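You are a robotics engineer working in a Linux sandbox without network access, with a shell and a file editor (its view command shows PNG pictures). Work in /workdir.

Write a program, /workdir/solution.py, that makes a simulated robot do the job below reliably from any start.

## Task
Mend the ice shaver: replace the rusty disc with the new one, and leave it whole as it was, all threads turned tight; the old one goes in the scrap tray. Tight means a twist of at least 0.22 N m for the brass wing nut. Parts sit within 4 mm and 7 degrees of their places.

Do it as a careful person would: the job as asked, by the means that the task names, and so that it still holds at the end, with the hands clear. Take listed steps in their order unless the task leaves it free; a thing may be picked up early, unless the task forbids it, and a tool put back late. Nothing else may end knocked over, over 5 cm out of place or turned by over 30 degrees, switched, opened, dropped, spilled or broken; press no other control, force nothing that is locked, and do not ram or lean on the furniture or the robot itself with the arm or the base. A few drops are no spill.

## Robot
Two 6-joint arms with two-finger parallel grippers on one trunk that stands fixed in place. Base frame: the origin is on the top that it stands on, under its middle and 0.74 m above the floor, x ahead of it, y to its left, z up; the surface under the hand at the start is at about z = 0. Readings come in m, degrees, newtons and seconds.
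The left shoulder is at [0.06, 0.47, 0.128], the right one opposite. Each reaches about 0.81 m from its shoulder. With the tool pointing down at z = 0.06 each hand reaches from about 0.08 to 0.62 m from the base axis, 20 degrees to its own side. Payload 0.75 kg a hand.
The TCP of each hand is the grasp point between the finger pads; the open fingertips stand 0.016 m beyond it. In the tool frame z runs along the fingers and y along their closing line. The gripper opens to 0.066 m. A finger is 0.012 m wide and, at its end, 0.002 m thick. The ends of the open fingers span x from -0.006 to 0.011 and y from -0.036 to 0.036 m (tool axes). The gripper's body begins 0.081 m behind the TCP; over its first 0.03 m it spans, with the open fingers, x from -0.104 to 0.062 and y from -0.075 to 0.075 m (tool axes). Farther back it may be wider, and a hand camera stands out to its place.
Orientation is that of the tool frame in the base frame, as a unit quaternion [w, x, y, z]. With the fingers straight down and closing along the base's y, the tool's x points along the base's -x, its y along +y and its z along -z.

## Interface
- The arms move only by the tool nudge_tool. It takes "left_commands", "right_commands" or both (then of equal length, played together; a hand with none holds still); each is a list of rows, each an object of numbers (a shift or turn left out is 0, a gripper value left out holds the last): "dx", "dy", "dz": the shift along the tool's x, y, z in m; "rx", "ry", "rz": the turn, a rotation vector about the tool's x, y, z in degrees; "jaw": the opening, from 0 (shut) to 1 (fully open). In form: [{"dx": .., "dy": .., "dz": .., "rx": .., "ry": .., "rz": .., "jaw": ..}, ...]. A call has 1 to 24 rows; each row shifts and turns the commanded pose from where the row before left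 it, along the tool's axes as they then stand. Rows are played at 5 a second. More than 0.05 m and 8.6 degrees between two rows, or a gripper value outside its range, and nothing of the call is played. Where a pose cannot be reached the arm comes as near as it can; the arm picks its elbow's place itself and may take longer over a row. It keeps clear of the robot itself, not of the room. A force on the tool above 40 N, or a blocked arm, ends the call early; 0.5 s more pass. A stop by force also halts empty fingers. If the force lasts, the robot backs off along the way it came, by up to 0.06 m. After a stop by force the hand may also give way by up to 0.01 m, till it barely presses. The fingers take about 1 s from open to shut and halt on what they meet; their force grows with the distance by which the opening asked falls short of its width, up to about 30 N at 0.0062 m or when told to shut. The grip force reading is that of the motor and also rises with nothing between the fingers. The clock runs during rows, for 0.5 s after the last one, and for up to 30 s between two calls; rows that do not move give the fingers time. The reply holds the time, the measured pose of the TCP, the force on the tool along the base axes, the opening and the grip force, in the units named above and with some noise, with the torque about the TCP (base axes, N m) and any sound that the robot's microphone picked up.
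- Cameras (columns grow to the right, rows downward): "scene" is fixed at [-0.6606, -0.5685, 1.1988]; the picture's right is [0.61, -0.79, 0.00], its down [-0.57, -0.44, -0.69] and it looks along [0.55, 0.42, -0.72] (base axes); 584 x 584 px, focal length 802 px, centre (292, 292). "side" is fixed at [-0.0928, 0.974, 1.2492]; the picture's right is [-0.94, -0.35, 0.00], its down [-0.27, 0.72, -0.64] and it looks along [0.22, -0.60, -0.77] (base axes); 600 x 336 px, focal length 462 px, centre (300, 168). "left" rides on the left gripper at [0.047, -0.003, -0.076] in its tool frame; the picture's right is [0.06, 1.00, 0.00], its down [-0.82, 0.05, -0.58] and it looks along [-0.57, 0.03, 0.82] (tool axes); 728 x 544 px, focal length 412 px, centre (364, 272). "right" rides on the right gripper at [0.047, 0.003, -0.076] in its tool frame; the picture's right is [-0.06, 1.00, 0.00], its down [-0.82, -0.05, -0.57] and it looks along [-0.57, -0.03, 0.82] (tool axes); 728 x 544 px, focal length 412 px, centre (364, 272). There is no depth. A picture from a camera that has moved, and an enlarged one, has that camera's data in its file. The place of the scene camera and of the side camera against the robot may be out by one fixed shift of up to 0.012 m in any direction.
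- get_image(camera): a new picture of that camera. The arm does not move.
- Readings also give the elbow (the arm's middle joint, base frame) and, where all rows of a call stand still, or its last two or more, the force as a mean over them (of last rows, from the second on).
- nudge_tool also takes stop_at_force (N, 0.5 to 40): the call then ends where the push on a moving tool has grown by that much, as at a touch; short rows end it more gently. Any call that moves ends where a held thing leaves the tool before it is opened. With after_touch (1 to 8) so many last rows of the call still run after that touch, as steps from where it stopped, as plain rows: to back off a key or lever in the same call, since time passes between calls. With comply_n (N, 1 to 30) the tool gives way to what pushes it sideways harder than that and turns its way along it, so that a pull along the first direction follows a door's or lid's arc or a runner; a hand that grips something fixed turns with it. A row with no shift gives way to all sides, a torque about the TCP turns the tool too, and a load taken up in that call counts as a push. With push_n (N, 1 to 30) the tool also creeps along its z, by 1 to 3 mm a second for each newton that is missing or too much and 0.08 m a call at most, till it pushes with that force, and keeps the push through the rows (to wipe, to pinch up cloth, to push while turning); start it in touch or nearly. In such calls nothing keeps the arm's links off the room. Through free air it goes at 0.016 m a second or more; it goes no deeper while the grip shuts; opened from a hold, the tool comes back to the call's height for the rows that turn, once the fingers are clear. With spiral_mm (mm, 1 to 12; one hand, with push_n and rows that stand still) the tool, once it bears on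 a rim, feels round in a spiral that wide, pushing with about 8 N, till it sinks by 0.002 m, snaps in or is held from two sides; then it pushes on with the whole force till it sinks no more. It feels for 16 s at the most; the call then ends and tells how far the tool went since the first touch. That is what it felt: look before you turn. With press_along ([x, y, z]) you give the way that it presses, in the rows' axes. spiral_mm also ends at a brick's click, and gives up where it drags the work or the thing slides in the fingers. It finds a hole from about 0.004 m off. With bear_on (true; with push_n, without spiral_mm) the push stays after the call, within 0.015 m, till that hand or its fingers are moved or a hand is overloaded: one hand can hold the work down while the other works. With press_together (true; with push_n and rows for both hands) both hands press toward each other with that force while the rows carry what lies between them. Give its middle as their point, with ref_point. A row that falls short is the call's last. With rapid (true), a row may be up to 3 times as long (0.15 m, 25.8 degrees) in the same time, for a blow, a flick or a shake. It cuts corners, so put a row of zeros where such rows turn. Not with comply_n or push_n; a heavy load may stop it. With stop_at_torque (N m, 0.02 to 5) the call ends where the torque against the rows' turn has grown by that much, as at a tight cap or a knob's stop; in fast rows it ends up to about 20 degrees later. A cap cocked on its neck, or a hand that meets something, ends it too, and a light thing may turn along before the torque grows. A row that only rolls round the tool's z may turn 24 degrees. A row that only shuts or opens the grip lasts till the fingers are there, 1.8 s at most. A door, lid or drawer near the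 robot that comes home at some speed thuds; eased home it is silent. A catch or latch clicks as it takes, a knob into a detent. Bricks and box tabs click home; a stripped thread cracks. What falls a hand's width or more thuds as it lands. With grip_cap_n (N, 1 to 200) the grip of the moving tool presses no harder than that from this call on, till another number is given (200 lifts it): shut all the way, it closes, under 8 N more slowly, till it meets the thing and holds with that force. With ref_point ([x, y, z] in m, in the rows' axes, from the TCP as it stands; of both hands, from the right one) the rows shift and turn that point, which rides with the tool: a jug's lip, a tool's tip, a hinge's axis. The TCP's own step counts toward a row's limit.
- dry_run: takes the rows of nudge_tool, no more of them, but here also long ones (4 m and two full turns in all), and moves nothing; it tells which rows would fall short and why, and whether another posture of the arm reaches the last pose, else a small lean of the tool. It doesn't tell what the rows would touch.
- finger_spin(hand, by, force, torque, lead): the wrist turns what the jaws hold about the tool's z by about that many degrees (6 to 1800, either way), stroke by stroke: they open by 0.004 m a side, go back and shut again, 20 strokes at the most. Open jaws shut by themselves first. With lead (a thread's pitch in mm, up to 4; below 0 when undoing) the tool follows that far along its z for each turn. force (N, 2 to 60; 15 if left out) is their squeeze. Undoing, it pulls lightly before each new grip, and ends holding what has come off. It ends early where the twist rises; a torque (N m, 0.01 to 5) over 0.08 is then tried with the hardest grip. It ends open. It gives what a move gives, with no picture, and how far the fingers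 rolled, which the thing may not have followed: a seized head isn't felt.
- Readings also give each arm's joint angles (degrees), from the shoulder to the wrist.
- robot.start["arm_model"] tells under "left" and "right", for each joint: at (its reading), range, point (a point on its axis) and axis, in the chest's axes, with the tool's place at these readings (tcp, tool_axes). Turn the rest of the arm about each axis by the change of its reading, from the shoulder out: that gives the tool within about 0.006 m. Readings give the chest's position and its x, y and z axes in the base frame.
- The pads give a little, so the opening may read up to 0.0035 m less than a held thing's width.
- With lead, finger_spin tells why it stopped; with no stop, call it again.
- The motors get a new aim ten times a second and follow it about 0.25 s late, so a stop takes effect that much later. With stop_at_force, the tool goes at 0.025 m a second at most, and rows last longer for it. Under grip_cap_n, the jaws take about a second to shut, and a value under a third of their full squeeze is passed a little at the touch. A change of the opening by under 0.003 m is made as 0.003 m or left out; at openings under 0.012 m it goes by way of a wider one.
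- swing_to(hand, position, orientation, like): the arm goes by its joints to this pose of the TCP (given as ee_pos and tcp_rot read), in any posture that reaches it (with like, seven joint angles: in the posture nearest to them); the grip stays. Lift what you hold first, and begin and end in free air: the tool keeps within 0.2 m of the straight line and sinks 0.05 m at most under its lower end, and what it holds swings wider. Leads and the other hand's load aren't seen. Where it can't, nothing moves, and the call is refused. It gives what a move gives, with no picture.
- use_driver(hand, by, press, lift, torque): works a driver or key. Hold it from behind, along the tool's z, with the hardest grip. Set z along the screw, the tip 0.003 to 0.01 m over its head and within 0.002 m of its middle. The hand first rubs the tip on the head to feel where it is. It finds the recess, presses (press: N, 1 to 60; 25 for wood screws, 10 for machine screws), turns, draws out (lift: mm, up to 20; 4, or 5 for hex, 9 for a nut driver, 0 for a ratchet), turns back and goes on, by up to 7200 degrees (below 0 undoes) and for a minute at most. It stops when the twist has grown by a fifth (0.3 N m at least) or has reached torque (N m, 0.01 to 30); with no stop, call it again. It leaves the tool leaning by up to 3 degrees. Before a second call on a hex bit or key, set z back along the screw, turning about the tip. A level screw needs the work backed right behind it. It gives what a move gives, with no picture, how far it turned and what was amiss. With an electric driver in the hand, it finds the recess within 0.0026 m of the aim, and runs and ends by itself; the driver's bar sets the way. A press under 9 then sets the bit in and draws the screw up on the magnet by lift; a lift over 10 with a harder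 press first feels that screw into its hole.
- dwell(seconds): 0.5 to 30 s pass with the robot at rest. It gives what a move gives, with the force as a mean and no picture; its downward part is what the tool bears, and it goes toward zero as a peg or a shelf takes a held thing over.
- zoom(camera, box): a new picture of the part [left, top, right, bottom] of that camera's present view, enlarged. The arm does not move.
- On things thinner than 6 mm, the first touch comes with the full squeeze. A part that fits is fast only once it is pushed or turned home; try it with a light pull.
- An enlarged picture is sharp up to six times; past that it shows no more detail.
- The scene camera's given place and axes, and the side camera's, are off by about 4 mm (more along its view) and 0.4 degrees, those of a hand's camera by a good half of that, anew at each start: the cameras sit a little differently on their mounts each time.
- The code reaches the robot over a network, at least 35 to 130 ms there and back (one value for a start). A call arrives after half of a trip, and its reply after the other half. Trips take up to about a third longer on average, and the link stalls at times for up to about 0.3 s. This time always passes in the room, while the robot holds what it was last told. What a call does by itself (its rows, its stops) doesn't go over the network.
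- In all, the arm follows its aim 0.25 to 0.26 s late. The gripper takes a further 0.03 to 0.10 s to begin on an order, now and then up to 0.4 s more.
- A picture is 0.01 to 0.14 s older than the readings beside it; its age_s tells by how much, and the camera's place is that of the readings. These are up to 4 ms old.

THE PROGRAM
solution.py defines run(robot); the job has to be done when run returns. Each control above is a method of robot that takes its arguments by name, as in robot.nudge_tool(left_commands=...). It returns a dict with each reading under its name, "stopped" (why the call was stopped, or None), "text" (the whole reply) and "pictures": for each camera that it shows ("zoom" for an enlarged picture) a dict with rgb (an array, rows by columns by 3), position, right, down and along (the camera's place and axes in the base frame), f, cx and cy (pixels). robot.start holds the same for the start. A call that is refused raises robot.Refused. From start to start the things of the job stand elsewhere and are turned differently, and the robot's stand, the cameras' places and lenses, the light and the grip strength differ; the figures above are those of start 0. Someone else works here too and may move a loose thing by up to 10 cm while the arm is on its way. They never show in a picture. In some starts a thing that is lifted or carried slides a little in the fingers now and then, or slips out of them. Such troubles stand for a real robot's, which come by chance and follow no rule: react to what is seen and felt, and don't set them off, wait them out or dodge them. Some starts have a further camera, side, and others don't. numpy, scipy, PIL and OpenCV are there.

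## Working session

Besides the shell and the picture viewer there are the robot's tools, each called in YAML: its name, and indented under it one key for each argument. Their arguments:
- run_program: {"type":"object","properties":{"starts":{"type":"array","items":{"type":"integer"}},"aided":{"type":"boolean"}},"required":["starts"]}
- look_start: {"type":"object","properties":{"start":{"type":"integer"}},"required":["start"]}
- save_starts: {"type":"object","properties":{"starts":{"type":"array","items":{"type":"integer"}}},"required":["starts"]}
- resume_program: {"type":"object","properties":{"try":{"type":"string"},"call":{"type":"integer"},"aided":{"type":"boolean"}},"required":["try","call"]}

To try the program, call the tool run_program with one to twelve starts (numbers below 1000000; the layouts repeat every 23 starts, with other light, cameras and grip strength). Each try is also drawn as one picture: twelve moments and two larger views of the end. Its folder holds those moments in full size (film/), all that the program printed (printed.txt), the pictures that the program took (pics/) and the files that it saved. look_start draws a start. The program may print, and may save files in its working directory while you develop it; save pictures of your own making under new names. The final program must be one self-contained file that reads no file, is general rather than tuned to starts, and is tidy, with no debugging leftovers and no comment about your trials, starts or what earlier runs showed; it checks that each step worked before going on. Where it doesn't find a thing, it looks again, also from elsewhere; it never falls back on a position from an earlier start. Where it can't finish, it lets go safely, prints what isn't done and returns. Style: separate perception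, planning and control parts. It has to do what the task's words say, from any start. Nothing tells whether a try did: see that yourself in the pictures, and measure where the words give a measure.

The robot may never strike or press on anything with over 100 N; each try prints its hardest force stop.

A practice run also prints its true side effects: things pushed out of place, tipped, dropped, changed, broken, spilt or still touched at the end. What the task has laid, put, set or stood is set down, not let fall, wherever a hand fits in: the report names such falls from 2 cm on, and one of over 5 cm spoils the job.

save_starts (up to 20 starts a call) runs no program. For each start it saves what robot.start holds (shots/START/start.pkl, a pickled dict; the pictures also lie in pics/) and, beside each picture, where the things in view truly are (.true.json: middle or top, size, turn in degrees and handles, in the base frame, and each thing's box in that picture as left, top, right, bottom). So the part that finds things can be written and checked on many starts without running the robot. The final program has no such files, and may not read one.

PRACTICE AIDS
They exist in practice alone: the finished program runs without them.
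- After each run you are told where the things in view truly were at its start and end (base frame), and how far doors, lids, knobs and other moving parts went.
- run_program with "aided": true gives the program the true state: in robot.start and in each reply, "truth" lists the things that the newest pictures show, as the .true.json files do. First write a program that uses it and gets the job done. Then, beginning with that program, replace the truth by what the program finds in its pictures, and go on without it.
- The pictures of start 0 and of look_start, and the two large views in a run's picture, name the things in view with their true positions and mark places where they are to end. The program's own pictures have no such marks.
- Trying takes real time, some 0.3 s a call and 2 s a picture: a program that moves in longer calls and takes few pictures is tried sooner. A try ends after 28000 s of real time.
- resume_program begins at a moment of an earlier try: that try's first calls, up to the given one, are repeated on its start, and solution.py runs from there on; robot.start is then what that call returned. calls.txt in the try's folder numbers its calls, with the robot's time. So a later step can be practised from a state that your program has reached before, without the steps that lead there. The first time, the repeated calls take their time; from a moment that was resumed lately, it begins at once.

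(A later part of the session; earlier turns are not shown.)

```bash
cd /workdir; cat > /tmp/sum.py <<'E'
import pickle,json,glob,os
import numpy as np
from PIL import Image
ims=[]
for i in range(23):
    s=pickle.load(open(f'shots/{i}/start.pkl','rb'))
    th={}
    for f in glob.glob(f'shots/{i}/pics/*.true.json'):
        for t in json.load(open(f))['things']:
            th[(t['name'],tuple(t.get('centre',t.get('top'))))]=t
    print('==',i,list(s['pictures']),s['left_ee_pos'],s['right_ee_pos'],s['chest position'], s['pictures']['scene']['position'], s['arm_model']['left']['point'][0])
    for k,t in sorted(th.items()):
        if t['name']=='shave tray': continue
        print('   ',t['name'],t.get('centre'),t['size'],t['yaw'],t.get('tilt'),t.get('foot_top_z'))
    ims.append(Image.fromarray(s['pictures']['scene']['rgb']))
for j in range(0,23,6):
    W=Image.new('RGB',(584*3,584*2))
    for k,im in enumerate(ims[j:j+6]): W.paste(im,((k%3)*584,(k//3)*584))
    W.save(f'/tmp/m{j}.png')
E
python3 /tmp/sum.py
```

```text
== 0 ['scene', 'right', 'left', 'side'] [0.2762, 0.2213, 0.3357] [0.3006, -0.4704, 0.3247] [0.0002, -0.0001, 0.1279] [-0.6606 -0.5685  1.1988] [0.06, 0.47, -0.048]
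    brass wing nut [0.13, 0.022, 0.173] [0.04, 0.017, 0.023] -90.0 0 [0.162, 0.185]
    brass wing nut [0.13, 0.178, 0.174] [0.04, 0.017, 0.023] -90.0 0 [0.162, 0.185]
    cross bar [0.13, 0.1, 0.163] [0.184, 0.028, 0.026] -90.0 0 [0.15, 0.176]
    hand wheel [0.13, 0.099, 0.206] [0.1, 0.1, 0.042] -90.0 1 [0.183, 0.228]
    ice drum [0.13, 0.1, 0.112] [0.1, 0.098, 0.052] -90.0 0 [0.086, 0.138]
    new disc [0.211, 0.272, 0.009] [0.1, 0.12, 0.018] 90.0 0 [0.0, 0.018]
    press spindle [0.13, 0.1, 0.146] [0.089, 0.089, 0.109] -90.0 0 [0.092, 0.201]
    scrap tray [0.21, -0.27, 0.011] [0.16, 0.15, 0.022] -90.0 0 [0.0, 0.022]
    shaver leaflet [0.462, 0.383, 0.133] [0.42, 0.193, 0.265] -106.0 0 [0.0, 0.265]
== 1 ['scene', 'right', 'left', 'side'] [0.2849, 0.3504, 0.3361] [0.3008, -0.4699, 0.325] [0.0001, -0.0, 0.1278] [-0.5001 -0.4998  0.8899] [0.06, 0.47, -0.048]
    brass wing nut [0.13, 0.022, 0.173] [0.04, 0.017, 0.023] -90.0 0 [0.162, 0.185]
    brass wing nut [0.13, 0.178, 0.174] [0.04, 0.017, 0.023] -90.0 0 [0.162, 0.185]
    cross bar [0.13, 0.1, 0.163] [0.184, 0.028, 0.026] -90.0 0 [0.15, 0.176]
    hand wheel [0.13, 0.099, 0.206] [0.1, 0.1, 0.042] -90.0 1 [0.183, 0.228]
    ice drum [0.13, 0.1, 0.112] [0.1, 0.098, 0.052] -90.0 0 [0.086, 0.138]
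    new disc [0.118, 0.315, 0.009] [0.1, 0.12, 0.018] 71.0 0 [0.0, 0.018]
    press spindle [0.13, 0.1, 0.146] [0.089, 0.089, 0.109] -90.0 0 [0.092, 0.201]
    scrap tray [0.21, -0.27, 0.011] [0.16, 0.15, 0.022] -90.0 0 [0.0, 0.022]
    shaver leaflet [0.423, 0.432, 0.133] [0.42, 0.193, 0.265] -102.0 0 [0.0, 0.265]
== 2 ['scene', 'right', 'left', 'side'] [0.3355, 0.4465, 0.3357] [0.3006, -0.4693, 0.3249] [-0.0002, -0.0001, 0.1279] [-0.3244 -0.487   1.0306] [0.06, 0.47, -0.048]
    brass wing nut [0.13, 0.022, 0.173] [0.04, 0.017, 0.023] -90.0 0 [0.162, 0.185]
    brass wing nut [0.13, 0.178, 0.174] [0.04, 0.017, 0.023] -90.0 0 [0.162, 0.185]
    cross bar [0.13, 0.1, 0.163] [0.184, 0.028, 0.026] -90.0 0 [0.15, 0.176]
    hand wheel [0.13, 0.099, 0.206] [0.1, 0.1, 0.042] -90.0 1 [0.183, 0.228]
    ice drum [0.13, 0.1, 0.112] [0.1, 0.098, 0.052] -90.0 0 [0.086, 0.138]
    new disc [0.126, 0.303, 0.009] [0.1, 0.12, 0.018] -124.0 0 [0.0, 0.018]
    press spindle [0.13, 0.1, 0.146] [0.089, 0.089, 0.109] -90.0 0 [0.092, 0.201]
    rusty disc [0.13, 0.1, 0.091] [0.1, 0.12, 0.018] -90.0 0 [0.082, 0.1]
    scrap tray [0.21, -0.27, 0.011] [0.16, 0.15, 0.022] -90.0 0 [0.0, 0.022]
    shaver leaflet [0.501, 0.454, 0.133] [0.42, 0.193, 0.265] -96.0 0 [0.0, 0.265]
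== 3 ['scene', 'right', 'left', 'side'] [0.3363, 0.4341, 0.3354] [0.3005, -0.4695, 0.3254] [-0.0001, -0.0001, 0.128] [-0.1927 -0.4931  1.0366] [0.06, 0.47, -0.048]
    brass wing nut [0.13, 0.022, 0.173] [0.04, 0.017, 0.023] -90.0 0 [0.162, 0.185]
    brass wing nut [0.13, 0.178, 0.174] [0.04, 0.017, 0.023] -90.0 0 [0.162, 0.185]
    cross bar [0.13, 0.1, 0.163] [0.184, 0.028, 0.026] -90.0 0 [0.15, 0.176]
    hand wheel [0.13, 0.099, 0.206] [0.1, 0.1, 0.042] -90.0 1 [0.183, 0.228]
    ice drum [0.13, 0.1, 0.112] [0.1, 0.098, 0.052] -90.0 0 [0.086, 0.138]
    new disc [0.18, 0.316, 0.009] [0.1, 0.12, 0.018] -58.0 0 [0.0, 0.018]
    press spindle [0.13, 0.1, 0.146] [0.089, 0.089, 0.109] -90.0 0 [0.092, 0.201]
    rusty disc [0.13, 0.1, 0.091] [0.1, 0.12, 0.018] -90.0 0 [0.082, 0.1]
    scrap tray [0.21, -0.27, 0.011] [0.16, 0.15, 0.022] -90.0 0 [0.0, 0.022]
    shaver leaflet [0.496, 0.329, 0.133] [0.42, 0.193, 0.265] -82.0 0 [0.0, 0.265]
== 4 ['scene', 'right', 'left', 'side'] [0.3126, 0.3393, 0.3357] [0.301, -0.4698, 0.3253] [-0.0, -0.0, 0.128] [-0.4239 -0.6031  0.8238] [0.06, 0.47, -0.048]
    brass wing nut [0.13, 0.022, 0.173] [0.04, 0.017, 0.023] -90.0 0 [0.162, 0.185]
    brass wing nut [0.13, 0.178, 0.174] [0.04, 0.017, 0.023] -90.0 0 [0.162, 0.185]
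    cross bar [0.13, 0.1, 0.163] [0.184, 0.028, 0.026] -90.0 0 [0.15, 0.176]
    hand wheel [0.13, 0.099, 0.206] [0.1, 0.1, 0.042] -90.0 1 [0.183, 0.228]
    ice drum [0.13, 0.1, 0.112] [0.1, 0.098, 0.052] -90.0 0 [0.086, 0.138]
    new disc [0.244, 0.453, 0.009] [0.1, 0.12, 0.018] -126.0 0 [0.0, 0.018]
    press spindle [0.13, 0.1, 0.146] [0.089, 0.089, 0.109] -90.0 0 [0.092, 0.201]
    scrap tray [0.21, -0.27, 0.011] [0.16, 0.15, 0.022] -90.0 0 [0.0, 0.022]
    shaver leaflet [0.497, 0.367, 0.133] [0.42, 0.193, 0.265] -93.0 0 [0.0, 0.265]
== 5 ['scene', 'right', 'left', 'side'] [0.3197, 0.3125, 0.3359] [0.3008, -0.4703, 0.3251] [0.0, -0.0, 0.1279] [-0.3677  0.8179  0.8671] [0.06, 0.47, -0.048]
    brass wing nut [0.13, 0.022, 0.173] [0.04, 0.017, 0.023] -90.0 0 [0.162, 0.185]
    brass wing nut [0.13, 0.178, 0.174] [0.04, 0.017, 0.023] -90.0 0 [0.162, 0.185]
    cross bar [0.13, 0.1, 0.163] [0.184, 0.028, 0.026] -90.0 0 [0.15, 0.176]
    hand wheel [0.13, 0.099, 0.206] [0.1, 0.1, 0.042] -90.0 1 [0.183, 0.228]
    ice drum [0.13, 0.1, 0.112] [0.1, 0.098, 0.052] -90.0 0 [0.086, 0.138]
    new disc [0.181, 0.299, 0.009] [0.1, 0.12, 0.018] 151.0 0 [0.0, 0.018]
    press spindle [0.13, 0.1, 0.146] [0.089, 0.089, 0.109] -90.0 0 [0.092, 0.201]
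    scrap tray [0.21, -0.27, 0.011] [0.16, 0.15, 0.022] -90.0 0 [0.0, 0.022]
    shaver leaflet [0.4, 0.528, 0.133] [0.42, 0.193, 0.265] -83.0 0 [0.0, 0.265]
== 6 ['scene', 'right', 'left', 'side'] [0.2654, 0.3996, 0.3884] [0.3008, -0.4693, 0.3253] [-0.0001, -0.0001, 0.128] [-0.3824 -0.5111  0.9483] [0.06, 0.47, -0.048]
    brass wing nut [0.08, 0.022, 0.173] [0.04, 0.017, 0.023] -90.0 0 [0.162, 0.185]
    brass wing nut [0.08, 0.178, 0.174] [0.04, 0.017, 0.023] -90.0 0 [0.162, 0.185]
    cross bar [0.08, 0.1, 0.163] [0.184, 0.028, 0.026] -90.0 0 [0.15, 0.176]
    hand wheel [0.08, 0.099, 0.206] [0.1, 0.1, 0.042] -90.0 1 [0.183, 0.228]
    ice drum [0.08, 0.1, 0.112] [0.1, 0.098, 0.052] -90.0 0 [0.086, 0.138]
    new disc [0.118, 0.289, 0.009] [0.1, 0.12, 0.018] 125.0 0 [0.0, 0.018]
    press spindle [0.08, 0.1, 0.146] [0.089, 0.089, 0.109] -90.0 0 [0.092, 0.201]
    scrap tray [0.16, -0.27, 0.011] [0.16, 0.15, 0.022] -90.0 0 [0.0, 0.022]
    shaver leaflet [0.34, 0.341, 0.133] [0.42, 0.193, 0.265] -89.0 0 [0.0, 0.265]
== 7 ['scene', 'right', 'left', 'side'] [0.2674, 0.3221, 0.3356] [0.3008, -0.4696, 0.325] [-0.0001, -0.0, 0.1282] [-0.3161  0.6439  0.9935] [0.06, 0.47, -0.048]
    brass wing nut [0.08, 0.022, 0.173] [0.04, 0.017, 0.023] -90.0 0 [0.162, 0.185]
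    brass wing nut [0.08, 0.178, 0.174] [0.04, 0.017, 0.023] -90.0 0 [0.162, 0.185]
    cross bar [0.08, 0.1, 0.163] [0.184, 0.028, 0.026] -90.0 0 [0.15, 0.176]
    hand wheel [0.08, 0.099, 0.206] [0.1, 0.1, 0.042] -90.0 1 [0.183, 0.228]
    ice drum [0.08, 0.1, 0.112] [0.1, 0.098, 0.052] -90.0 0 [0.086, 0.138]
    new disc [0.138, 0.299, 0.009] [0.1, 0.12, 0.018] -24.0 0 [0.0, 0.018]
    press spindle [0.08, 0.1, 0.146] [0.089, 0.089, 0.109] -90.0 0 [0.092, 0.201]
    scrap tray [0.16, -0.27, 0.011] [0.16, 0.15, 0.022] -90.0 0 [0.0, 0.022]
    shaver leaflet [0.333, 0.432, 0.133] [0.42, 0.193, 0.265] -93.0 0 [0.0, 0.265]
== 8 ['scene', 'right', 'left', 'side'] [0.268, 0.108, 0.3346] [0.2573, -0.1319, 0.3341] [0.0001, 0.0, 0.128] [-0.5775 -0.7943  0.9999] [0.06, 0.47, -0.048]
    brass wing nut [0.13, -0.028, 0.173] [0.04, 0.017, 0.023] -90.0 0 [0.162, 0.185]
    brass wing nut [0.13, 0.128, 0.174] [0.04, 0.017, 0.023] -90.0 0 [0.162, 0.185]
    cross bar [0.13, 0.05, 0.163] [0.184, 0.028, 0.026] -90.0 0 [0.15, 0.176]
    hand wheel [0.13, 0.049, 0.206] [0.1, 0.1, 0.042] -90.0 1 [0.183, 0.228]
    ice drum [0.13, 0.05, 0.112] [0.1, 0.098, 0.052] -90.0 0 [0.086, 0.138]
    new disc [0.29, 0.147, 0.009] [0.1, 0.12, 0.018] -37.0 0 [0.0, 0.018]
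    press spindle [0.13, 0.05, 0.146] [0.089, 0.089, 0.109] -90.0 0 [0.092, 0.201]
    scrap tray [0.21, -0.32, 0.011] [0.16, 0.15, 0.022] -90.0 0 [0.0, 0.022]
    shaver leaflet [0.502, 0.358, 0.133] [0.42, 0.193, 0.265] -96.0 0 [0.0, 0.265]
== 9 ['scene', 'right', 'left', 'side'] [0.2604, 0.3283, 0.3782] [0.3006, -0.4699, 0.325] [0.0001, 0.0001, 0.128] [-0.2476 -0.5297  1.0642] [0.06, 0.47, -0.048]
    brass wing nut [0.13, 0.022, 0.173] [0.04, 0.017, 0.023] -90.0 0 [0.162, 0.185]
    brass wing nut [0.13, 0.178, 0.174] [0.04, 0.017, 0.023] -90.0 0 [0.162, 0.185]
    cross bar [0.13, 0.1, 0.163] [0.184, 0.028, 0.026] -90.0 0 [0.15, 0.176]
    hand wheel [0.13, 0.099, 0.206] [0.1, 0.1, 0.042] -90.0 1 [0.183, 0.228]
    ice drum [0.13, 0.1, 0.112] [0.1, 0.098, 0.052] -90.0 0 [0.086, 0.138]
    new disc [0.042, 0.28, 0.009] [0.1, 0.12, 0.018] -177.0 0 [0.0, 0.018]
    press spindle [0.13, 0.1, 0.146] [0.089, 0.089, 0.109] -90.0 0 [0.092, 0.201]
    rusty disc [0.13, 0.1, 0.091] [0.1, 0.12, 0.018] -90.0 0 [0.082, 0.1]
    scrap tray [0.21, -0.27, 0.011] [0.16, 0.15, 0.022] -90.0 0 [0.0, 0.022]
    shaver leaflet [0.368, 0.54, 0.133] [0.42, 0.193, 0.265] -84.0 0 [0.0, 0.265]
== 10 ['scene', 'right', 'left', 'side'] [0.3191, 0.3922, 0.3355] [0.3008, -0.4701, 0.3248] [0.0001, -0.0002, 0.1279] [-0.265  -0.4958  1.0274] [0.06, 0.47, -0.048]
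    brass wing nut [0.13, 0.022, 0.173] [0.04, 0.017, 0.023] -90.0 0 [0.162, 0.185]
    brass wing nut [0.13, 0.178, 0.174] [0.04, 0.017, 0.023] -90.0 0 [0.162, 0.185]
    cross bar [0.13, 0.1, 0.163] [0.184, 0.028, 0.026] -90.0 0 [0.15, 0.176]
    hand wheel [0.13, 0.099, 0.206] [0.1, 0.1, 0.042] -90.0 1 [0.183, 0.228]
    ice drum [0.13, 0.1, 0.112] [0.1, 0.098, 0.052] -90.0 0 [0.086, 0.138]
    new disc [0.246, 0.369, 0.009] [0.1, 0.12, 0.018] -33.0 0 [0.0, 0.018]
    press spindle [0.13, 0.1, 0.146] [0.089, 0.089, 0.109] -90.0 0 [0.092, 0.201]
    rusty disc [0.13, 0.1, 0.091] [0.1, 0.12, 0.018] -90.0 0 [0.082, 0.1]
    scrap tray [0.21, -0.27, 0.011] [0.16, 0.15, 0.022] -90.0 0 [0.0, 0.022]
    shaver leaflet [0.466, 0.434, 0.133] [0.42, 0.193, 0.265] -85.0 0 [0.0, 0.265]
== 11 ['scene', 'right', 'left', 'side'] [0.2604, 0.3272, 0.3361] [0.3007, -0.4702, 0.3253] [0.0001, 0.0001, 0.1281] [-0.1931  0.5985  1.0634] [0.06, 0.47, -0.048]
    brass wing nut [0.13, 0.022, 0.173] [0.04, 0.017, 0.023] -90.0 0 [0.162, 0.185]
    brass wing nut [0.13, 0.178, 0.174] [0.04, 0.017, 0.023] -90.0 0 [0.162, 0.185]
    cross bar [0.13, 0.1, 0.163] [0.184, 0.028, 0.026] -90.0 0 [0.15, 0.176]
    hand wheel [0.13, 0.099, 0.206] [0.1, 0.1, 0.042] -90.0 1 [0.183, 0.228]
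    ice drum [0.13, 0.1, 0.112] [0.1, 0.098, 0.052] -90.0 0 [0.086, 0.138]
    new disc [0.112, 0.302, 0.009] [0.1, 0.12, 0.018] 76.0 0 [0.0, 0.018]
    press spindle [0.13, 0.1, 0.146] [0.089, 0.089, 0.109] -90.0 0 [0.092, 0.201]
    rusty disc [0.13, 0.1, 0.091] [0.1, 0.12, 0.018] -90.0 0 [0.082, 0.1]
    scrap tray [0.21, -0.27, 0.011] [0.16, 0.15, 0.022] -90.0 0 [0.0, 0.022]
    shaver leaflet [0.416, 0.386, 0.133] [0.42, 0.193, 0.265] -106.0 0 [0.0, 0.265]
== 12 ['scene', 'right', 'left', 'side'] [0.2726, 0.2267, 0.3358] [0.3006, -0.47, 0.325] [-0.0001, 0.0001, 0.1278] [-0.4562 -0.6803  1.2748] [0.06, 0.47, -0.048]
    brass wing nut [0.13, 0.022, 0.173] [0.04, 0.017, 0.023] -90.0 0 [0.162, 0.185]
    brass wing nut [0.13, 0.178, 0.174] [0.04, 0.017, 0.023] -90.0 0 [0.162, 0.185]
    cross bar [0.13, 0.1, 0.163] [0.184, 0.028, 0.026] -90.0 0 [0.15, 0.176]
    hand wheel [0.13, 0.099, 0.206] [0.1, 0.1, 0.042] -90.0 1 [0.183, 0.228]
    ice drum [0.13, 0.1, 0.112] [0.1, 0.098, 0.052] -90.0 0 [0.086, 0.138]
    new disc [0.201, 0.264, 0.009] [0.1, 0.12, 0.018] -60.0 0 [0.0, 0.018]
    press spindle [0.13, 0.1, 0.146] [0.089, 0.089, 0.109] -90.0 0 [0.092, 0.201]
    scrap tray [0.21, -0.27, 0.011] [0.16, 0.15, 0.022] -90.0 0 [0.0, 0.022]
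    shaver leaflet [0.513, 0.399, 0.133] [0.42, 0.193, 0.265] -91.0 0 [0.0, 0.265]
== 13 ['scene', 'right', 'left', 'side'] [0.2766, 0.2215, 0.3351] [0.3006, -0.4694, 0.325] [-0.0002, -0.0, 0.1279] [-0.2344 -0.5157  1.0299] [0.06, 0.47, -0.048]
    brass wing nut [0.13, 0.022, 0.173] [0.04, 0.017, 0.023] -90.0 0 [0.162, 0.185]
    brass wing nut [0.13, 0.178, 0.174] [0.04, 0.017, 0.023] -90.0 0 [0.162, 0.185]
    cross bar [0.13, 0.1, 0.163] [0.184, 0.028, 0.026] -90.0 0 [0.15, 0.176]
    hand wheel [0.13, 0.099, 0.206] [0.1, 0.1, 0.042] -90.0 1 [0.183, 0.228]
    ice drum [0.13, 0.1, 0.112] [0.1, 0.098, 0.052] -90.0 0 [0.086, 0.138]
    new disc [0.286, 0.085, 0.009] [0.1, 0.12, 0.018] 26.0 0 [0.0, 0.018]
    press spindle [0.13, 0.1, 0.146] [0.089, 0.089, 0.109] -90.0 0 [0.092, 0.201]
    rusty disc [0.13, 0.1, 0.091] [0.1, 0.12, 0.018] -90.0 0 [0.082, 0.1]
    scrap tray [0.21, -0.27, 0.011] [0.16, 0.15, 0.022] -90.0 0 [0.0, 0.022]
    shaver leaflet [0.465, 0.435, 0.133] [0.42, 0.193, 0.265] -84.0 0 [0.0, 0.265]
== 14 ['scene', 'right', 'left', 'side'] [0.2995, 0.2926, 0.3355] [0.3006, -0.4698, 0.3251] [-0.0001, 0.0001, 0.128] [-0.6996  1.3011  1.1337] [0.06, 0.47, -0.048]
    brass wing nut [0.13, 0.022, 0.173] [0.04, 0.017, 0.023] -90.0 0 [0.162, 0.185]
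    brass wing nut [0.13, 0.178, 0.174] [0.04, 0.017, 0.023] -90.0 0 [0.162, 0.185]
    cross bar [0.13, 0.1, 0.163] [0.184, 0.028, 0.026] -90.0 0 [0.15, 0.176]
    hand wheel [0.13, 0.099, 0.206] [0.1, 0.1, 0.042] -90.0 1 [0.183, 0.228]
    ice drum [0.13, 0.1, 0.112] [0.1, 0.098, 0.052] -90.0 0 [0.086, 0.138]
    new disc [0.238, 0.356, 0.009] [0.1, 0.12, 0.018] 90.0 0 [0.0, 0.018]
    press spindle [0.13, 0.1, 0.146] [0.089, 0.089, 0.109] -90.0 0 [0.092, 0.201]
    scrap tray [0.21, -0.27, 0.011] [0.16, 0.15, 0.022] -90.0 0 [0.0, 0.022]
    shaver leaflet [0.459, 0.406, 0.133] [0.42, 0.193, 0.265] -79.0 0 [0.0, 0.265]
== 15 ['scene', 'right', 'left', 'side'] [0.277, 0.3512, 0.3359] [0.3006, -0.4703, 0.3251] [-0.0001, -0.0001, 0.128] [-0.3161 -0.5065  1.0192] [0.06, 0.47, -0.048]
    brass wing nut [0.13, 0.022, 0.173] [0.04, 0.017, 0.023] -90.0 0 [0.162, 0.185]
    brass wing nut [0.13, 0.178, 0.174] [0.04, 0.017, 0.023] -90.0 0 [0.162, 0.185]
    cross bar [0.13, 0.1, 0.163] [0.184, 0.028, 0.026] -90.0 0 [0.15, 0.176]
    hand wheel [0.13, 0.099, 0.206] [0.1, 0.1, 0.042] -90.0 1 [0.183, 0.228]
    ice drum [0.13, 0.1, 0.112] [0.1, 0.098, 0.052] -90.0 0 [0.086, 0.138]
    new disc [0.234, 0.371, 0.009] [0.1, 0.12, 0.018] -124.0 0 [0.0, 0.018]
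    press spindle [0.13, 0.1, 0.146] [0.089, 0.089, 0.109] -90.0 0 [0.092, 0.201]
    rusty disc [0.13, 0.1, 0.091] [0.1, 0.12, 0.018] -90.0 0 [0.082, 0.1]
    scrap tray [0.21, -0.27, 0.011] [0.16, 0.15, 0.022] -90.0 0 [0.0, 0.022]
    shaver leaflet [0.481, 0.473, 0.133] [0.42, 0.193, 0.265] -90.0 0 [0.0, 0.265]
== 16 ['scene', 'right', 'left', 'side'] [0.2839, 0.3079, 0.3358] [0.3007, -0.4699, 0.325] [0.0001, -0.0002, 0.1282] [-0.3031  0.4942  1.0829] [0.06, 0.47, -0.048]
    brass wing nut [0.13, 0.022, 0.173] [0.04, 0.017, 0.023] -90.0 0 [0.162, 0.185]
    brass wing nut [0.13, 0.178, 0.174] [0.04, 0.017, 0.023] -90.0 0 [0.162, 0.185]
    cross bar [0.13, 0.1, 0.163] [0.184, 0.028, 0.026] -90.0 0 [0.15, 0.176]
    hand wheel [0.13, 0.099, 0.206] [0.1, 0.1, 0.042] -90.0 1 [0.183, 0.228]
    ice drum [0.13, 0.1, 0.112] [0.1, 0.098, 0.052] -90.0 0 [0.086, 0.138]
    new disc [0.222, 0.348, 0.009] [0.1, 0.12, 0.018] 39.0 0 [0.0, 0.018]
    press spindle [0.13, 0.1, 0.146] [0.089, 0.089, 0.109] -90.0 0 [0.092, 0.201]
    scrap tray [0.21, -0.27, 0.011] [0.16, 0.15, 0.022] -90.0 0 [0.0, 0.022]
    shaver leaflet [0.472, 0.456, 0.133] [0.42, 0.193, 0.265] -83.0 0 [0.0, 0.265]
== 17 ['scene', 'right', 'left', 'side'] [0.2839, 0.3078, 0.336] [0.3009, -0.4702, 0.3254] [-0.0, -0.0002, 0.1279] [-0.7989  0.8327  0.8874] [0.06, 0.47, -0.048]
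    brass wing nut [0.13, 0.022, 0.173] [0.04, 0.017, 0.023] -90.0 0 [0.162, 0.185]
    brass wing nut [0.13, 0.178, 0.174] [0.04, 0.017, 0.023] -90.0 0 [0.162, 0.185]
    cross bar [0.13, 0.1, 0.163] [0.184, 0.028, 0.026] -90.0 0 [0.15, 0.176]
    hand wheel [0.13, 0.099, 0.206] [0.1, 0.1, 0.042] -90.0 1 [0.183, 0.228]
    ice drum [0.13, 0.1, 0.112] [0.1, 0.098, 0.052] -90.0 0 [0.086, 0.138]
    new disc [0.036, 0.294, 0.009] [0.1, 0.12, 0.018] 168.0 0 [0.0, 0.018]
    press spindle [0.13, 0.1, 0.146] [0.089, 0.089, 0.109] -90.0 0 [0.092, 0.201]
    scrap tray [0.21, -0.27, 0.011] [0.16, 0.15, 0.022] -90.0 0 [0.0, 0.022]
    shaver leaflet [0.48, 0.389, 0.133] [0.42, 0.193, 0.265] -78.0 0 [0.0, 0.265]
== 18 ['scene', 'right', 'left', 'side'] [0.3028, 0.2894, 0.3357] [0.3006, -0.4699, 0.325] [0.0001, 0.0001, 0.1279] [-0.448  -0.542   0.8892] [0.06, 0.47, -0.048]
    brass wing nut [0.13, 0.022, 0.173] [0.04, 0.017, 0.023] -90.0 0 [0.162, 0.185]
    brass wing nut [0.13, 0.178, 0.174] [0.04, 0.017, 0.023] -90.0 0 [0.162, 0.185]
    cross bar [0.13, 0.1, 0.163] [0.184, 0.028, 0.026] -90.0 0 [0.15, 0.176]
    hand wheel [0.13, 0.099, 0.206] [0.1, 0.1, 0.042] -90.0 1 [0.183, 0.228]
    ice drum [0.13, 0.1, 0.112] [0.1, 0.098, 0.052] -90.0 0 [0.086, 0.138]
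    new disc [0.173, 0.277, 0.009] [0.1, 0.12, 0.018] -80.0 0 [0.0, 0.018]
    press spindle [0.13, 0.1, 0.146] [0.089, 0.089, 0.109] -90.0 0 [0.092, 0.201]
    rusty disc [0.13, 0.1, 0.091] [0.1, 0.12, 0.018] -90.0 0 [0.082, 0.1]
    scrap tray [0.21, -0.27, 0.011] [0.16, 0.15, 0.022] -90.0 0 [0.0, 0.022]
    shaver leaflet [0.434, 0.413, 0.133] [0.42, 0.193, 0.265] -97.0 0 [0.0, 0.265]
== 19 ['scene', 'right', 'left', 'side'] [0.3088, 0.2826, 0.3353] [0.3005, -0.4702, 0.325] [-0.0001, 0.0, 0.1279] [-0.2271 -0.4826  1.0771] [0.06, 0.47, -0.048]
    brass wing nut [0.13, 0.022, 0.173] [0.04, 0.017, 0.023] -90.0 0 [0.162, 0.185]
    brass wing nut [0.13, 0.178, 0.174] [0.04, 0.017, 0.023] -90.0 0 [0.162, 0.185]
    cross bar [0.13, 0.1, 0.163] [0.184, 0.028, 0.026] -90.0 0 [0.15, 0.176]
    hand wheel [0.13, 0.099, 0.206] [0.1, 0.1, 0.042] -90.0 1 [0.183, 0.228]
    ice drum [0.13, 0.1, 0.112] [0.1, 0.098, 0.052] -90.0 0 [0.086, 0.138]
    new disc [0.232, 0.308, 0.009] [0.1, 0.12, 0.018] -59.0 0 [0.0, 0.018]
    press spindle [0.13, 0.1, 0.146] [0.089, 0.089, 0.109] -90.0 0 [0.092, 0.201]
    rusty disc [0.13, 0.1, 0.091] [0.1, 0.12, 0.018] -90.0 0 [0.082, 0.1]
    scrap tray [0.21, -0.27, 0.011] [0.16, 0.15, 0.022] -90.0 0 [0.0, 0.022]
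    shaver leaflet [0.516, 0.439, 0.133] [0.42, 0.193, 0.265] -92.0 0 [0.0, 0.265]
== 20 ['scene', 'right', 'left', 'side'] [0.3085, 0.1733, 0.3347] [0.2759, -0.0863, 0.3337] [0.0, -0.0001, 0.128] [-0.2783  0.7974  0.8411] [0.06, 0.47, -0.048]
    brass wing nut [0.13, -0.028, 0.173] [0.04, 0.017, 0.023] -90.0 0 [0.162, 0.185]
    brass wing nut [0.13, 0.128, 0.174] [0.04, 0.017, 0.023] -90.0 0 [0.162, 0.185]
    cross bar [0.13, 0.05, 0.163] [0.184, 0.028, 0.026] -90.0 0 [0.15, 0.176]
    hand wheel [0.13, 0.049, 0.206] [0.1, 0.1, 0.042] -90.0 1 [0.183, 0.228]
    ice drum [0.13, 0.05, 0.112] [0.1, 0.098, 0.052] -90.0 0 [0.086, 0.138]
    new disc [0.173, 0.298, 0.009] [0.1, 0.12, 0.018] 179.0 0 [0.0, 0.018]
    press spindle [0.13, 0.05, 0.146] [0.089, 0.089, 0.109] -90.0 0 [0.092, 0.201]
    scrap tray [0.21, -0.32, 0.011] [0.16, 0.15, 0.022] -90.0 0 [0.0, 0.022]
    shaver leaflet [0.439, 0.442, 0.133] [0.42, 0.193, 0.265] -85.0 0 [0.0, 0.265]
== 21 ['scene', 'right', 'left', 'side'] [0.2657, 0.323, 0.3361] [0.3007, -0.4692, 0.3249] [0.0002, -0.0001, 0.128] [-0.4756  1.1798  0.964 ] [0.06, 0.47, -0.048]
    brass wing nut [0.08, 0.022, 0.173] [0.04, 0.017, 0.023] -90.0 0 [0.162, 0.185]
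    brass wing nut [0.08, 0.178, 0.174] [0.04, 0.017, 0.023] -90.0 0 [0.162, 0.185]
    cross bar [0.08, 0.1, 0.163] [0.184, 0.028, 0.026] -90.0 0 [0.15, 0.176]
    hand wheel [0.08, 0.099, 0.206] [0.1, 0.1, 0.042] -90.0 1 [0.183, 0.228]
    ice drum [0.08, 0.1, 0.112] [0.1, 0.098, 0.052] -90.0 0 [0.086, 0.138]
    new disc [0.0, 0.301, 0.009] [0.1, 0.12, 0.018] 101.0 0 [0.0, 0.018]
    press spindle [0.08, 0.1, 0.146] [0.089, 0.089, 0.109] -90.0 0 [0.092, 0.201]
    scrap tray [0.16, -0.27, 0.011] [0.16, 0.15, 0.022] -90.0 0 [0.0, 0.022]
    shaver leaflet [0.372, 0.431, 0.133] [0.42, 0.193, 0.265] -109.0 0 [0.0, 0.265]
== 22 ['scene', 'right', 'left', 'side'] [0.2877, 0.2052, 0.3349] [0.3005, -0.47, 0.3251] [0.0, 0.0001, 0.1281] [-0.1952  0.5578  1.0575] [0.06, 0.47, -0.048]
    brass wing nut [0.13, -0.028, 0.173] [0.04, 0.017, 0.023] -90.0 0 [0.162, 0.185]
    brass wing nut [0.13, 0.128, 0.174] [0.04, 0.017, 0.023] -90.0 0 [0.162, 0.185]
    cross bar [0.13, 0.05, 0.163] [0.184, 0.028, 0.026] -90.0 0 [0.15, 0.176]
    hand wheel [0.13, 0.049, 0.206] [0.1, 0.1, 0.042] -90.0 1 [0.183, 0.228]
    ice drum [0.13, 0.05, 0.112] [0.1, 0.098, 0.052] -90.0 0 [0.086, 0.138]
    new disc [0.096, 0.276, 0.009] [0.1, 0.12, 0.018] 141.0 0 [0.0, 0.018]
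    press spindle [0.13, 0.05, 0.146] [0.089, 0.089, 0.109] -90.0 0 [0.092, 0.201]
    scrap tray [0.21, -0.32, 0.011] [0.16, 0.15, 0.022] -90.0 0 [0.0, 0.022]
    shaver leaflet [0.464, 0.434, 0.133] [0.42, 0.193, 0.265] -74.0 0 [0.0, 0.265]
```

View /tmp/m0.png

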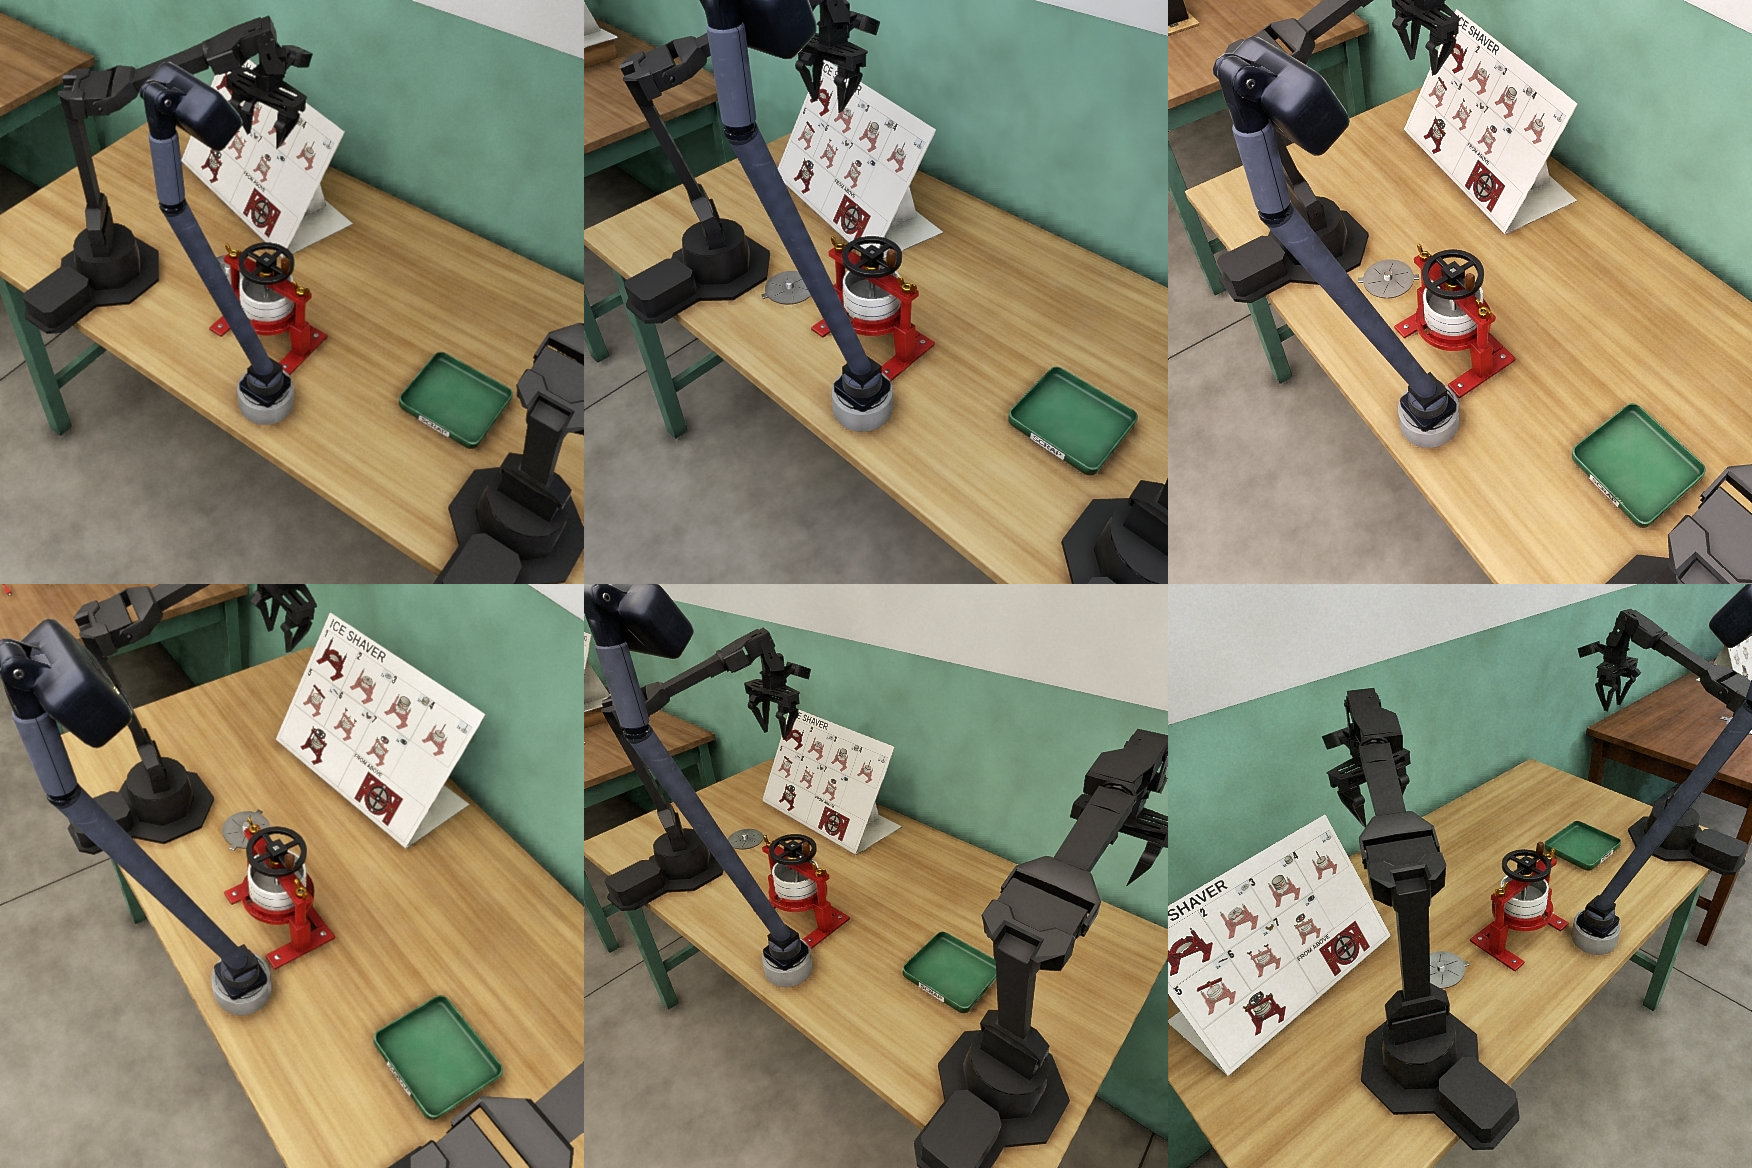

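```bash
cd /workdir; cat > solution.py <<'E'
import numpy as np
from PIL import Image
def run(robot):
    print([m for m in dir(robot) if not m.startswith('_')])
    for i,box in enumerate([[100,20,330,270],[140,40,240,140],[200,70,300,170],[110,90,210,190],[170,120,270,220],[160,170,260,270],[215,230,345,390],[230,235,320,325]]):
        r=robot.zoom(camera='scene',box=box)
        print(r['text'], {k:(v.shape if k=='rgb' else v) for k,v in r['pictures']['zoom'].items()})
    r=robot.get_image(camera='left')
    print(r['text'], r.keys())
E
```

```text
(no output)
```

run_program:
  starts: [3]
  aided: true

```text
start 3: the program ran to its end; ended at 1 s after 9 calls; force stops 0; side effects: none; picture: runs/003_start3/film.png
truly, at the start (base frame, m): new disc middle [0.18, 0.316, 0.009], turned -58.0 degrees; ice drum middle [0.13, 0.1, 0.112], turned -90.0 degrees; press spindle middle [0.13, 0.1, 0.146], turned -90.0 degrees; cross bar middle [0.13, 0.1, 0.163], turned -90.0 degrees; hand wheel middle [0.13, 0.099, 0.206], turned -90.0 degrees; brass wing nut middle [0.13, 0.178, 0.174], turned -90.0 degrees; brass wing nut middle [0.13, 0.022, 0.173], turned -90.0 degrees; rusty disc middle [0.13, 0.1, 0.091], turned -90.0 degrees; shave tray top [0.21, -0.27, 0.004], turned -90.0 degrees; shaver leaflet middle [0.496, 0.329, 0.133], turned -82.0 degrees; scrap tray middle [0.21, -0.27, 0.011], turned -90.0 degrees
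truly, at the end (base frame, m): new disc middle [0.18, 0.316, 0.009], turned -58.0 degrees; ice drum middle [0.13, 0.1, 0.112], turned -90.0 degrees; press spindle middle [0.13, 0.1, 0.146], turned -90.0 degrees; cross bar middle [0.13, 0.1, 0.163], turned -90.0 degrees; hand wheel middle [0.13, 0.099, 0.206], turned -90.0 degrees; brass wing nut middle [0.13, 0.178, 0.174], turned -90.0 degrees; brass wing nut middle [0.13, 0.022, 0.173], turned -90.0 degrees; rusty disc middle [0.13, 0.1, 0.091], turned -90.0 degrees; shave tray top [0.21, -0.27, 0.004], turned -90.0 degrees; shaver leaflet middle [0.496, 0.329, 0.133], turned -82.0 degrees; scrap tray middle [0.21, -0.27, 0.011], turned -90.0 degrees
n f, cx and cy of its own {'position': array([-0.1927, -0.4931,  1.0366]), 'right': array([ 0.8547, -0.5192,  0.    ]), 'down': array([-0.414 , -0.6815, -0.6035]), 'along': array([ 0.3133,  0.5158, -0.7974]), 'f': 1542.5, 'cx': 471.9, 'cy': 635.4, 'age_s': 0.102, 'rgb': (584, 584, 3)}
5.84 times; it has an f, cx and cy of its own {'position': array([-0.1927, -0.4931,  1.0366]), 'right': array([ 0.8547, -0.5192,  0.    ]), 'down': array([-0.414 , -0.6815, -0.6035]), 'along': array([ 0.3133,  0.5158, -0.7974]), 'f': 3856.3, 'cx': 887.7, 'cy': 1471.7, 'age_s': 0.095, 'rgb': (584, 584, 3)}
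5.84 times; it has an f, cx and cy of its own {'position': array([-0.1927, -0.4931,  1.0366]), 'right': array([ 0.8547, -0.5192,  0.    ]), 'down': array([-0.414 , -0.6815, -0.6035]), 'along': array([ 0.3133,  0.5158, -0.7974]), 'f': 3856.3, 'cx': 537.3, 'cy': 1296.5, 'age_s': 0.112, 'rgb': (584, 584, 3)}
5.84 times; it has an f, cx and cy of its own {'position': array([-0.1927, -0.4931,  1.0366]), 'right': array([ 0.8547, -0.5192,  0.    ]), 'down': array([-0.414 , -0.6815, -0.6035]), 'along': array([ 0.3133,  0.5158, -0.7974]), 'f': 3856.3, 'cx': 1062.9, 'cy': 1179.7, 'age_s': 0.105, 'rgb': (584, 584, 3)}
5.84 times; it has an f, cx and cy of its own {'position': array([-0.1927, -0.4931,  1.0366]), 'right': array([ 0.8547, -0.5192,  0.    ]), 'down': array([-0.414 , -0.6815, -0.6035]), 'along': array([ 0.3133,  0.5158, -0.7974]), 'f': 3856.3, 'cx': 712.5, 'cy': 1004.5, 'age_s': 0.099, 'rgb': (584, 584, 3)}
5.84 times; it has an f, cx and cy of its own {'position': array([-0.1927, -0.4931,  1.0366]), 'right': array([ 0.8547, -0.5192,  0.    ]), 'down': array([-0.414 , -0.6815, -0.6035]), 'along': array([ 0.3133,  0.5158, -0.7974]), 'f': 3856.3, 'cx': 770.9, 'cy': 712.5, 'age_s': 0.116, 'rgb': (584, 584, 3)}
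3.65 times; it has an f, cx and cy of its own {'position': array([-0.1927, -0.4931,  1.0366]), 'right': array([ 0.8547, -0.5192,  0.    ]), 'down': array([-0.414 , -0.6815, -0.6035]), 'along': array([ 0.3133,  0.5158, -0.7974]), 'f': 2410.2, 'cx': 335.8, 'cy': 226.3, 'age_s': 0.109, 'rgb': (584, 584, 3)}
6.49 times; it has an f, cx and cy of its own {'position': array([-0.1927, -0.4931,  1.0366]), 'right': array([ 0.8547, -0.5192,  0.    ]), 'down': array([-0.414 , -0.6815, -0.6035]), 'along': array([ 0.3133,  0.5158, -0.7974]), 'f': 4284.8, 'cx': 402.3, 'cy': 369.9, 'age_s': 0.093, 'rgb': (584, 584, 3)}
taken dict_keys(['stopped', 'text', 'taken', 'truth', 'pictures'])
```

```bash
cd /workdir; ls -R runs | head -60; cat runs/003_start3/printed.txt | head -3;  cat runs/003_start3/calls.txt
```

```text
runs:
003_start3

runs/003_start3:
calls.txt
film
film.png
pics
printed.txt
solution.py

runs/003_start3/film:
00_0s.png
01_0s.png
02_0s.png
03_0s.png
04_0s.png
05_0s.png
06_1s.png
07_1s.png
08_1s.png
09_1s.png
10_1s.png
11_1s.png

runs/003_start3/pics:
000_left.json
000_left.png
000_right.json
000_right.png
000_scene.json
000_scene.png
000_side.json
000_side.png
001_zoom.json
001_zoom.png
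002_zoom.json
002_zoom.png
003_zoom.json
003_zoom.png
004_zoom.json
004_zoom.png
005_zoom.json
005_zoom.png
006_zoom.json
006_zoom.png
007_zoom.json
007_zoom.png
008_zoom.json
008_zoom.png
009_left.json
009_left.png
['Refused', 'start']
2.34 times; it has an f, cx and cy of its own {'position': array([-0.1927, -0.4931,  1.0366]), 'right': array([ 0.8547, -0.5192,  0.    ]), 'down': array([-0.414 , -0.6815, -0.6035]), 'along': array([ 0.3133,  0.5158, -0.7974]), 'f': 1542.5, 'cx': 471.9, 'cy': 635.4, 'age_s': 0.102, 'rgb': (584, 584, 3)}
5.84 times; it has an f, cx and cy of its own {'position': array([-0.1927, -0.4931,  1.0366]), 'right': array([ 0.8547, -0.5192,  0.    ]), 'down': array([-0.414 , -0.6815, -0.6035]), 'along': array([ 0.3133,  0.5158, -0.7974]), 'f': 3856.3, 'cx': 887.7, 'cy': 1471.7, 'age_s': 0.095, 'rgb': (584, 584, 3)}
1 0.1 s zoom
2 0.1 s zoom
3 0.2 s zoom
4 0.2 s zoom
5 0.3 s zoom
6 0.3 s zoom
7 0.4 s zoom
8 0.5 s zoom
9 0.5 s get_image
```

```bash
cd /workdir; mkdir -p tools; cat > tools/mont.py <<'E'
import sys
from PIL import Image, ImageDraw
out=sys.argv[1]; cols=int(sys.argv[2]); fs=sys.argv[3:]
ims=[Image.open(f).convert('RGB') for f in fs]
w=max(i.width for i in ims);h=max(i.height for i in ims)
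rows=(len(ims)+cols-1)//cols
W=Image.new('RGB',(w*cols,h*rows))
for k,im in enumerate(ims):
    ImageDraw.Draw(im).text((4,4),fs[k].split('/')[-1],fill=(255,255,0))
    W.paste(im,((k%cols)*w,(k//cols)*h))
if W.width>1900: W=W.resize((1900,int(W.height*1900/W.width)),Image.LANCZOS)
W.save(out)
E
python3 tools/mont.py /tmp/a.png 3 runs/003_start3/pics/00[2-5]_zoom.png runs/003_start3/pics/00[7-8]_zoom.png
```

```text
(no output)
```

View /tmp/a.png

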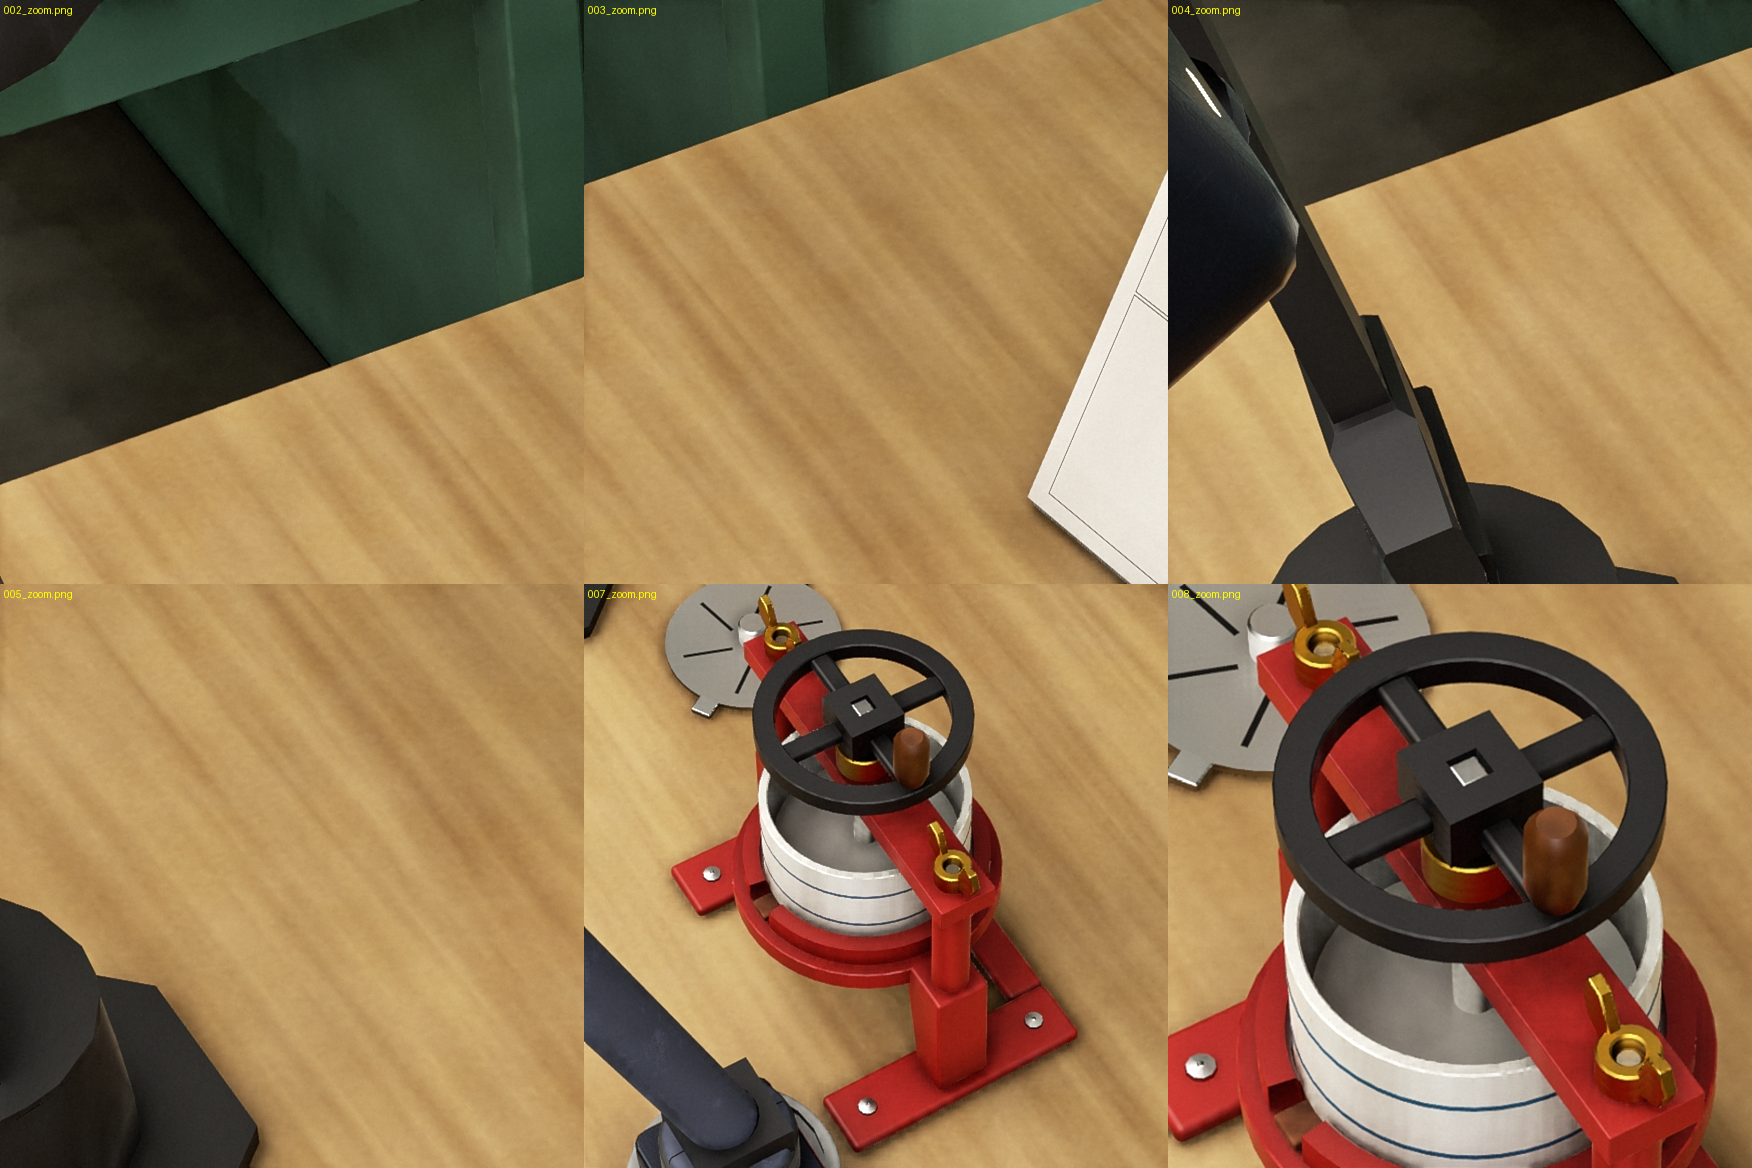

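```bash
cd /workdir; cat > solution.py <<'E'
import numpy as np
from PIL import Image
def run(robot):
    for i,box in enumerate([[270,25,495,265],[300,45,400,145],[375,85,475,185],[285,95,385,195],[330,160,430,260],[215,220,275,280]]):
        r=robot.zoom(camera='scene',box=box)
    print(r['truth'])
E
```

```text
(no output)
```

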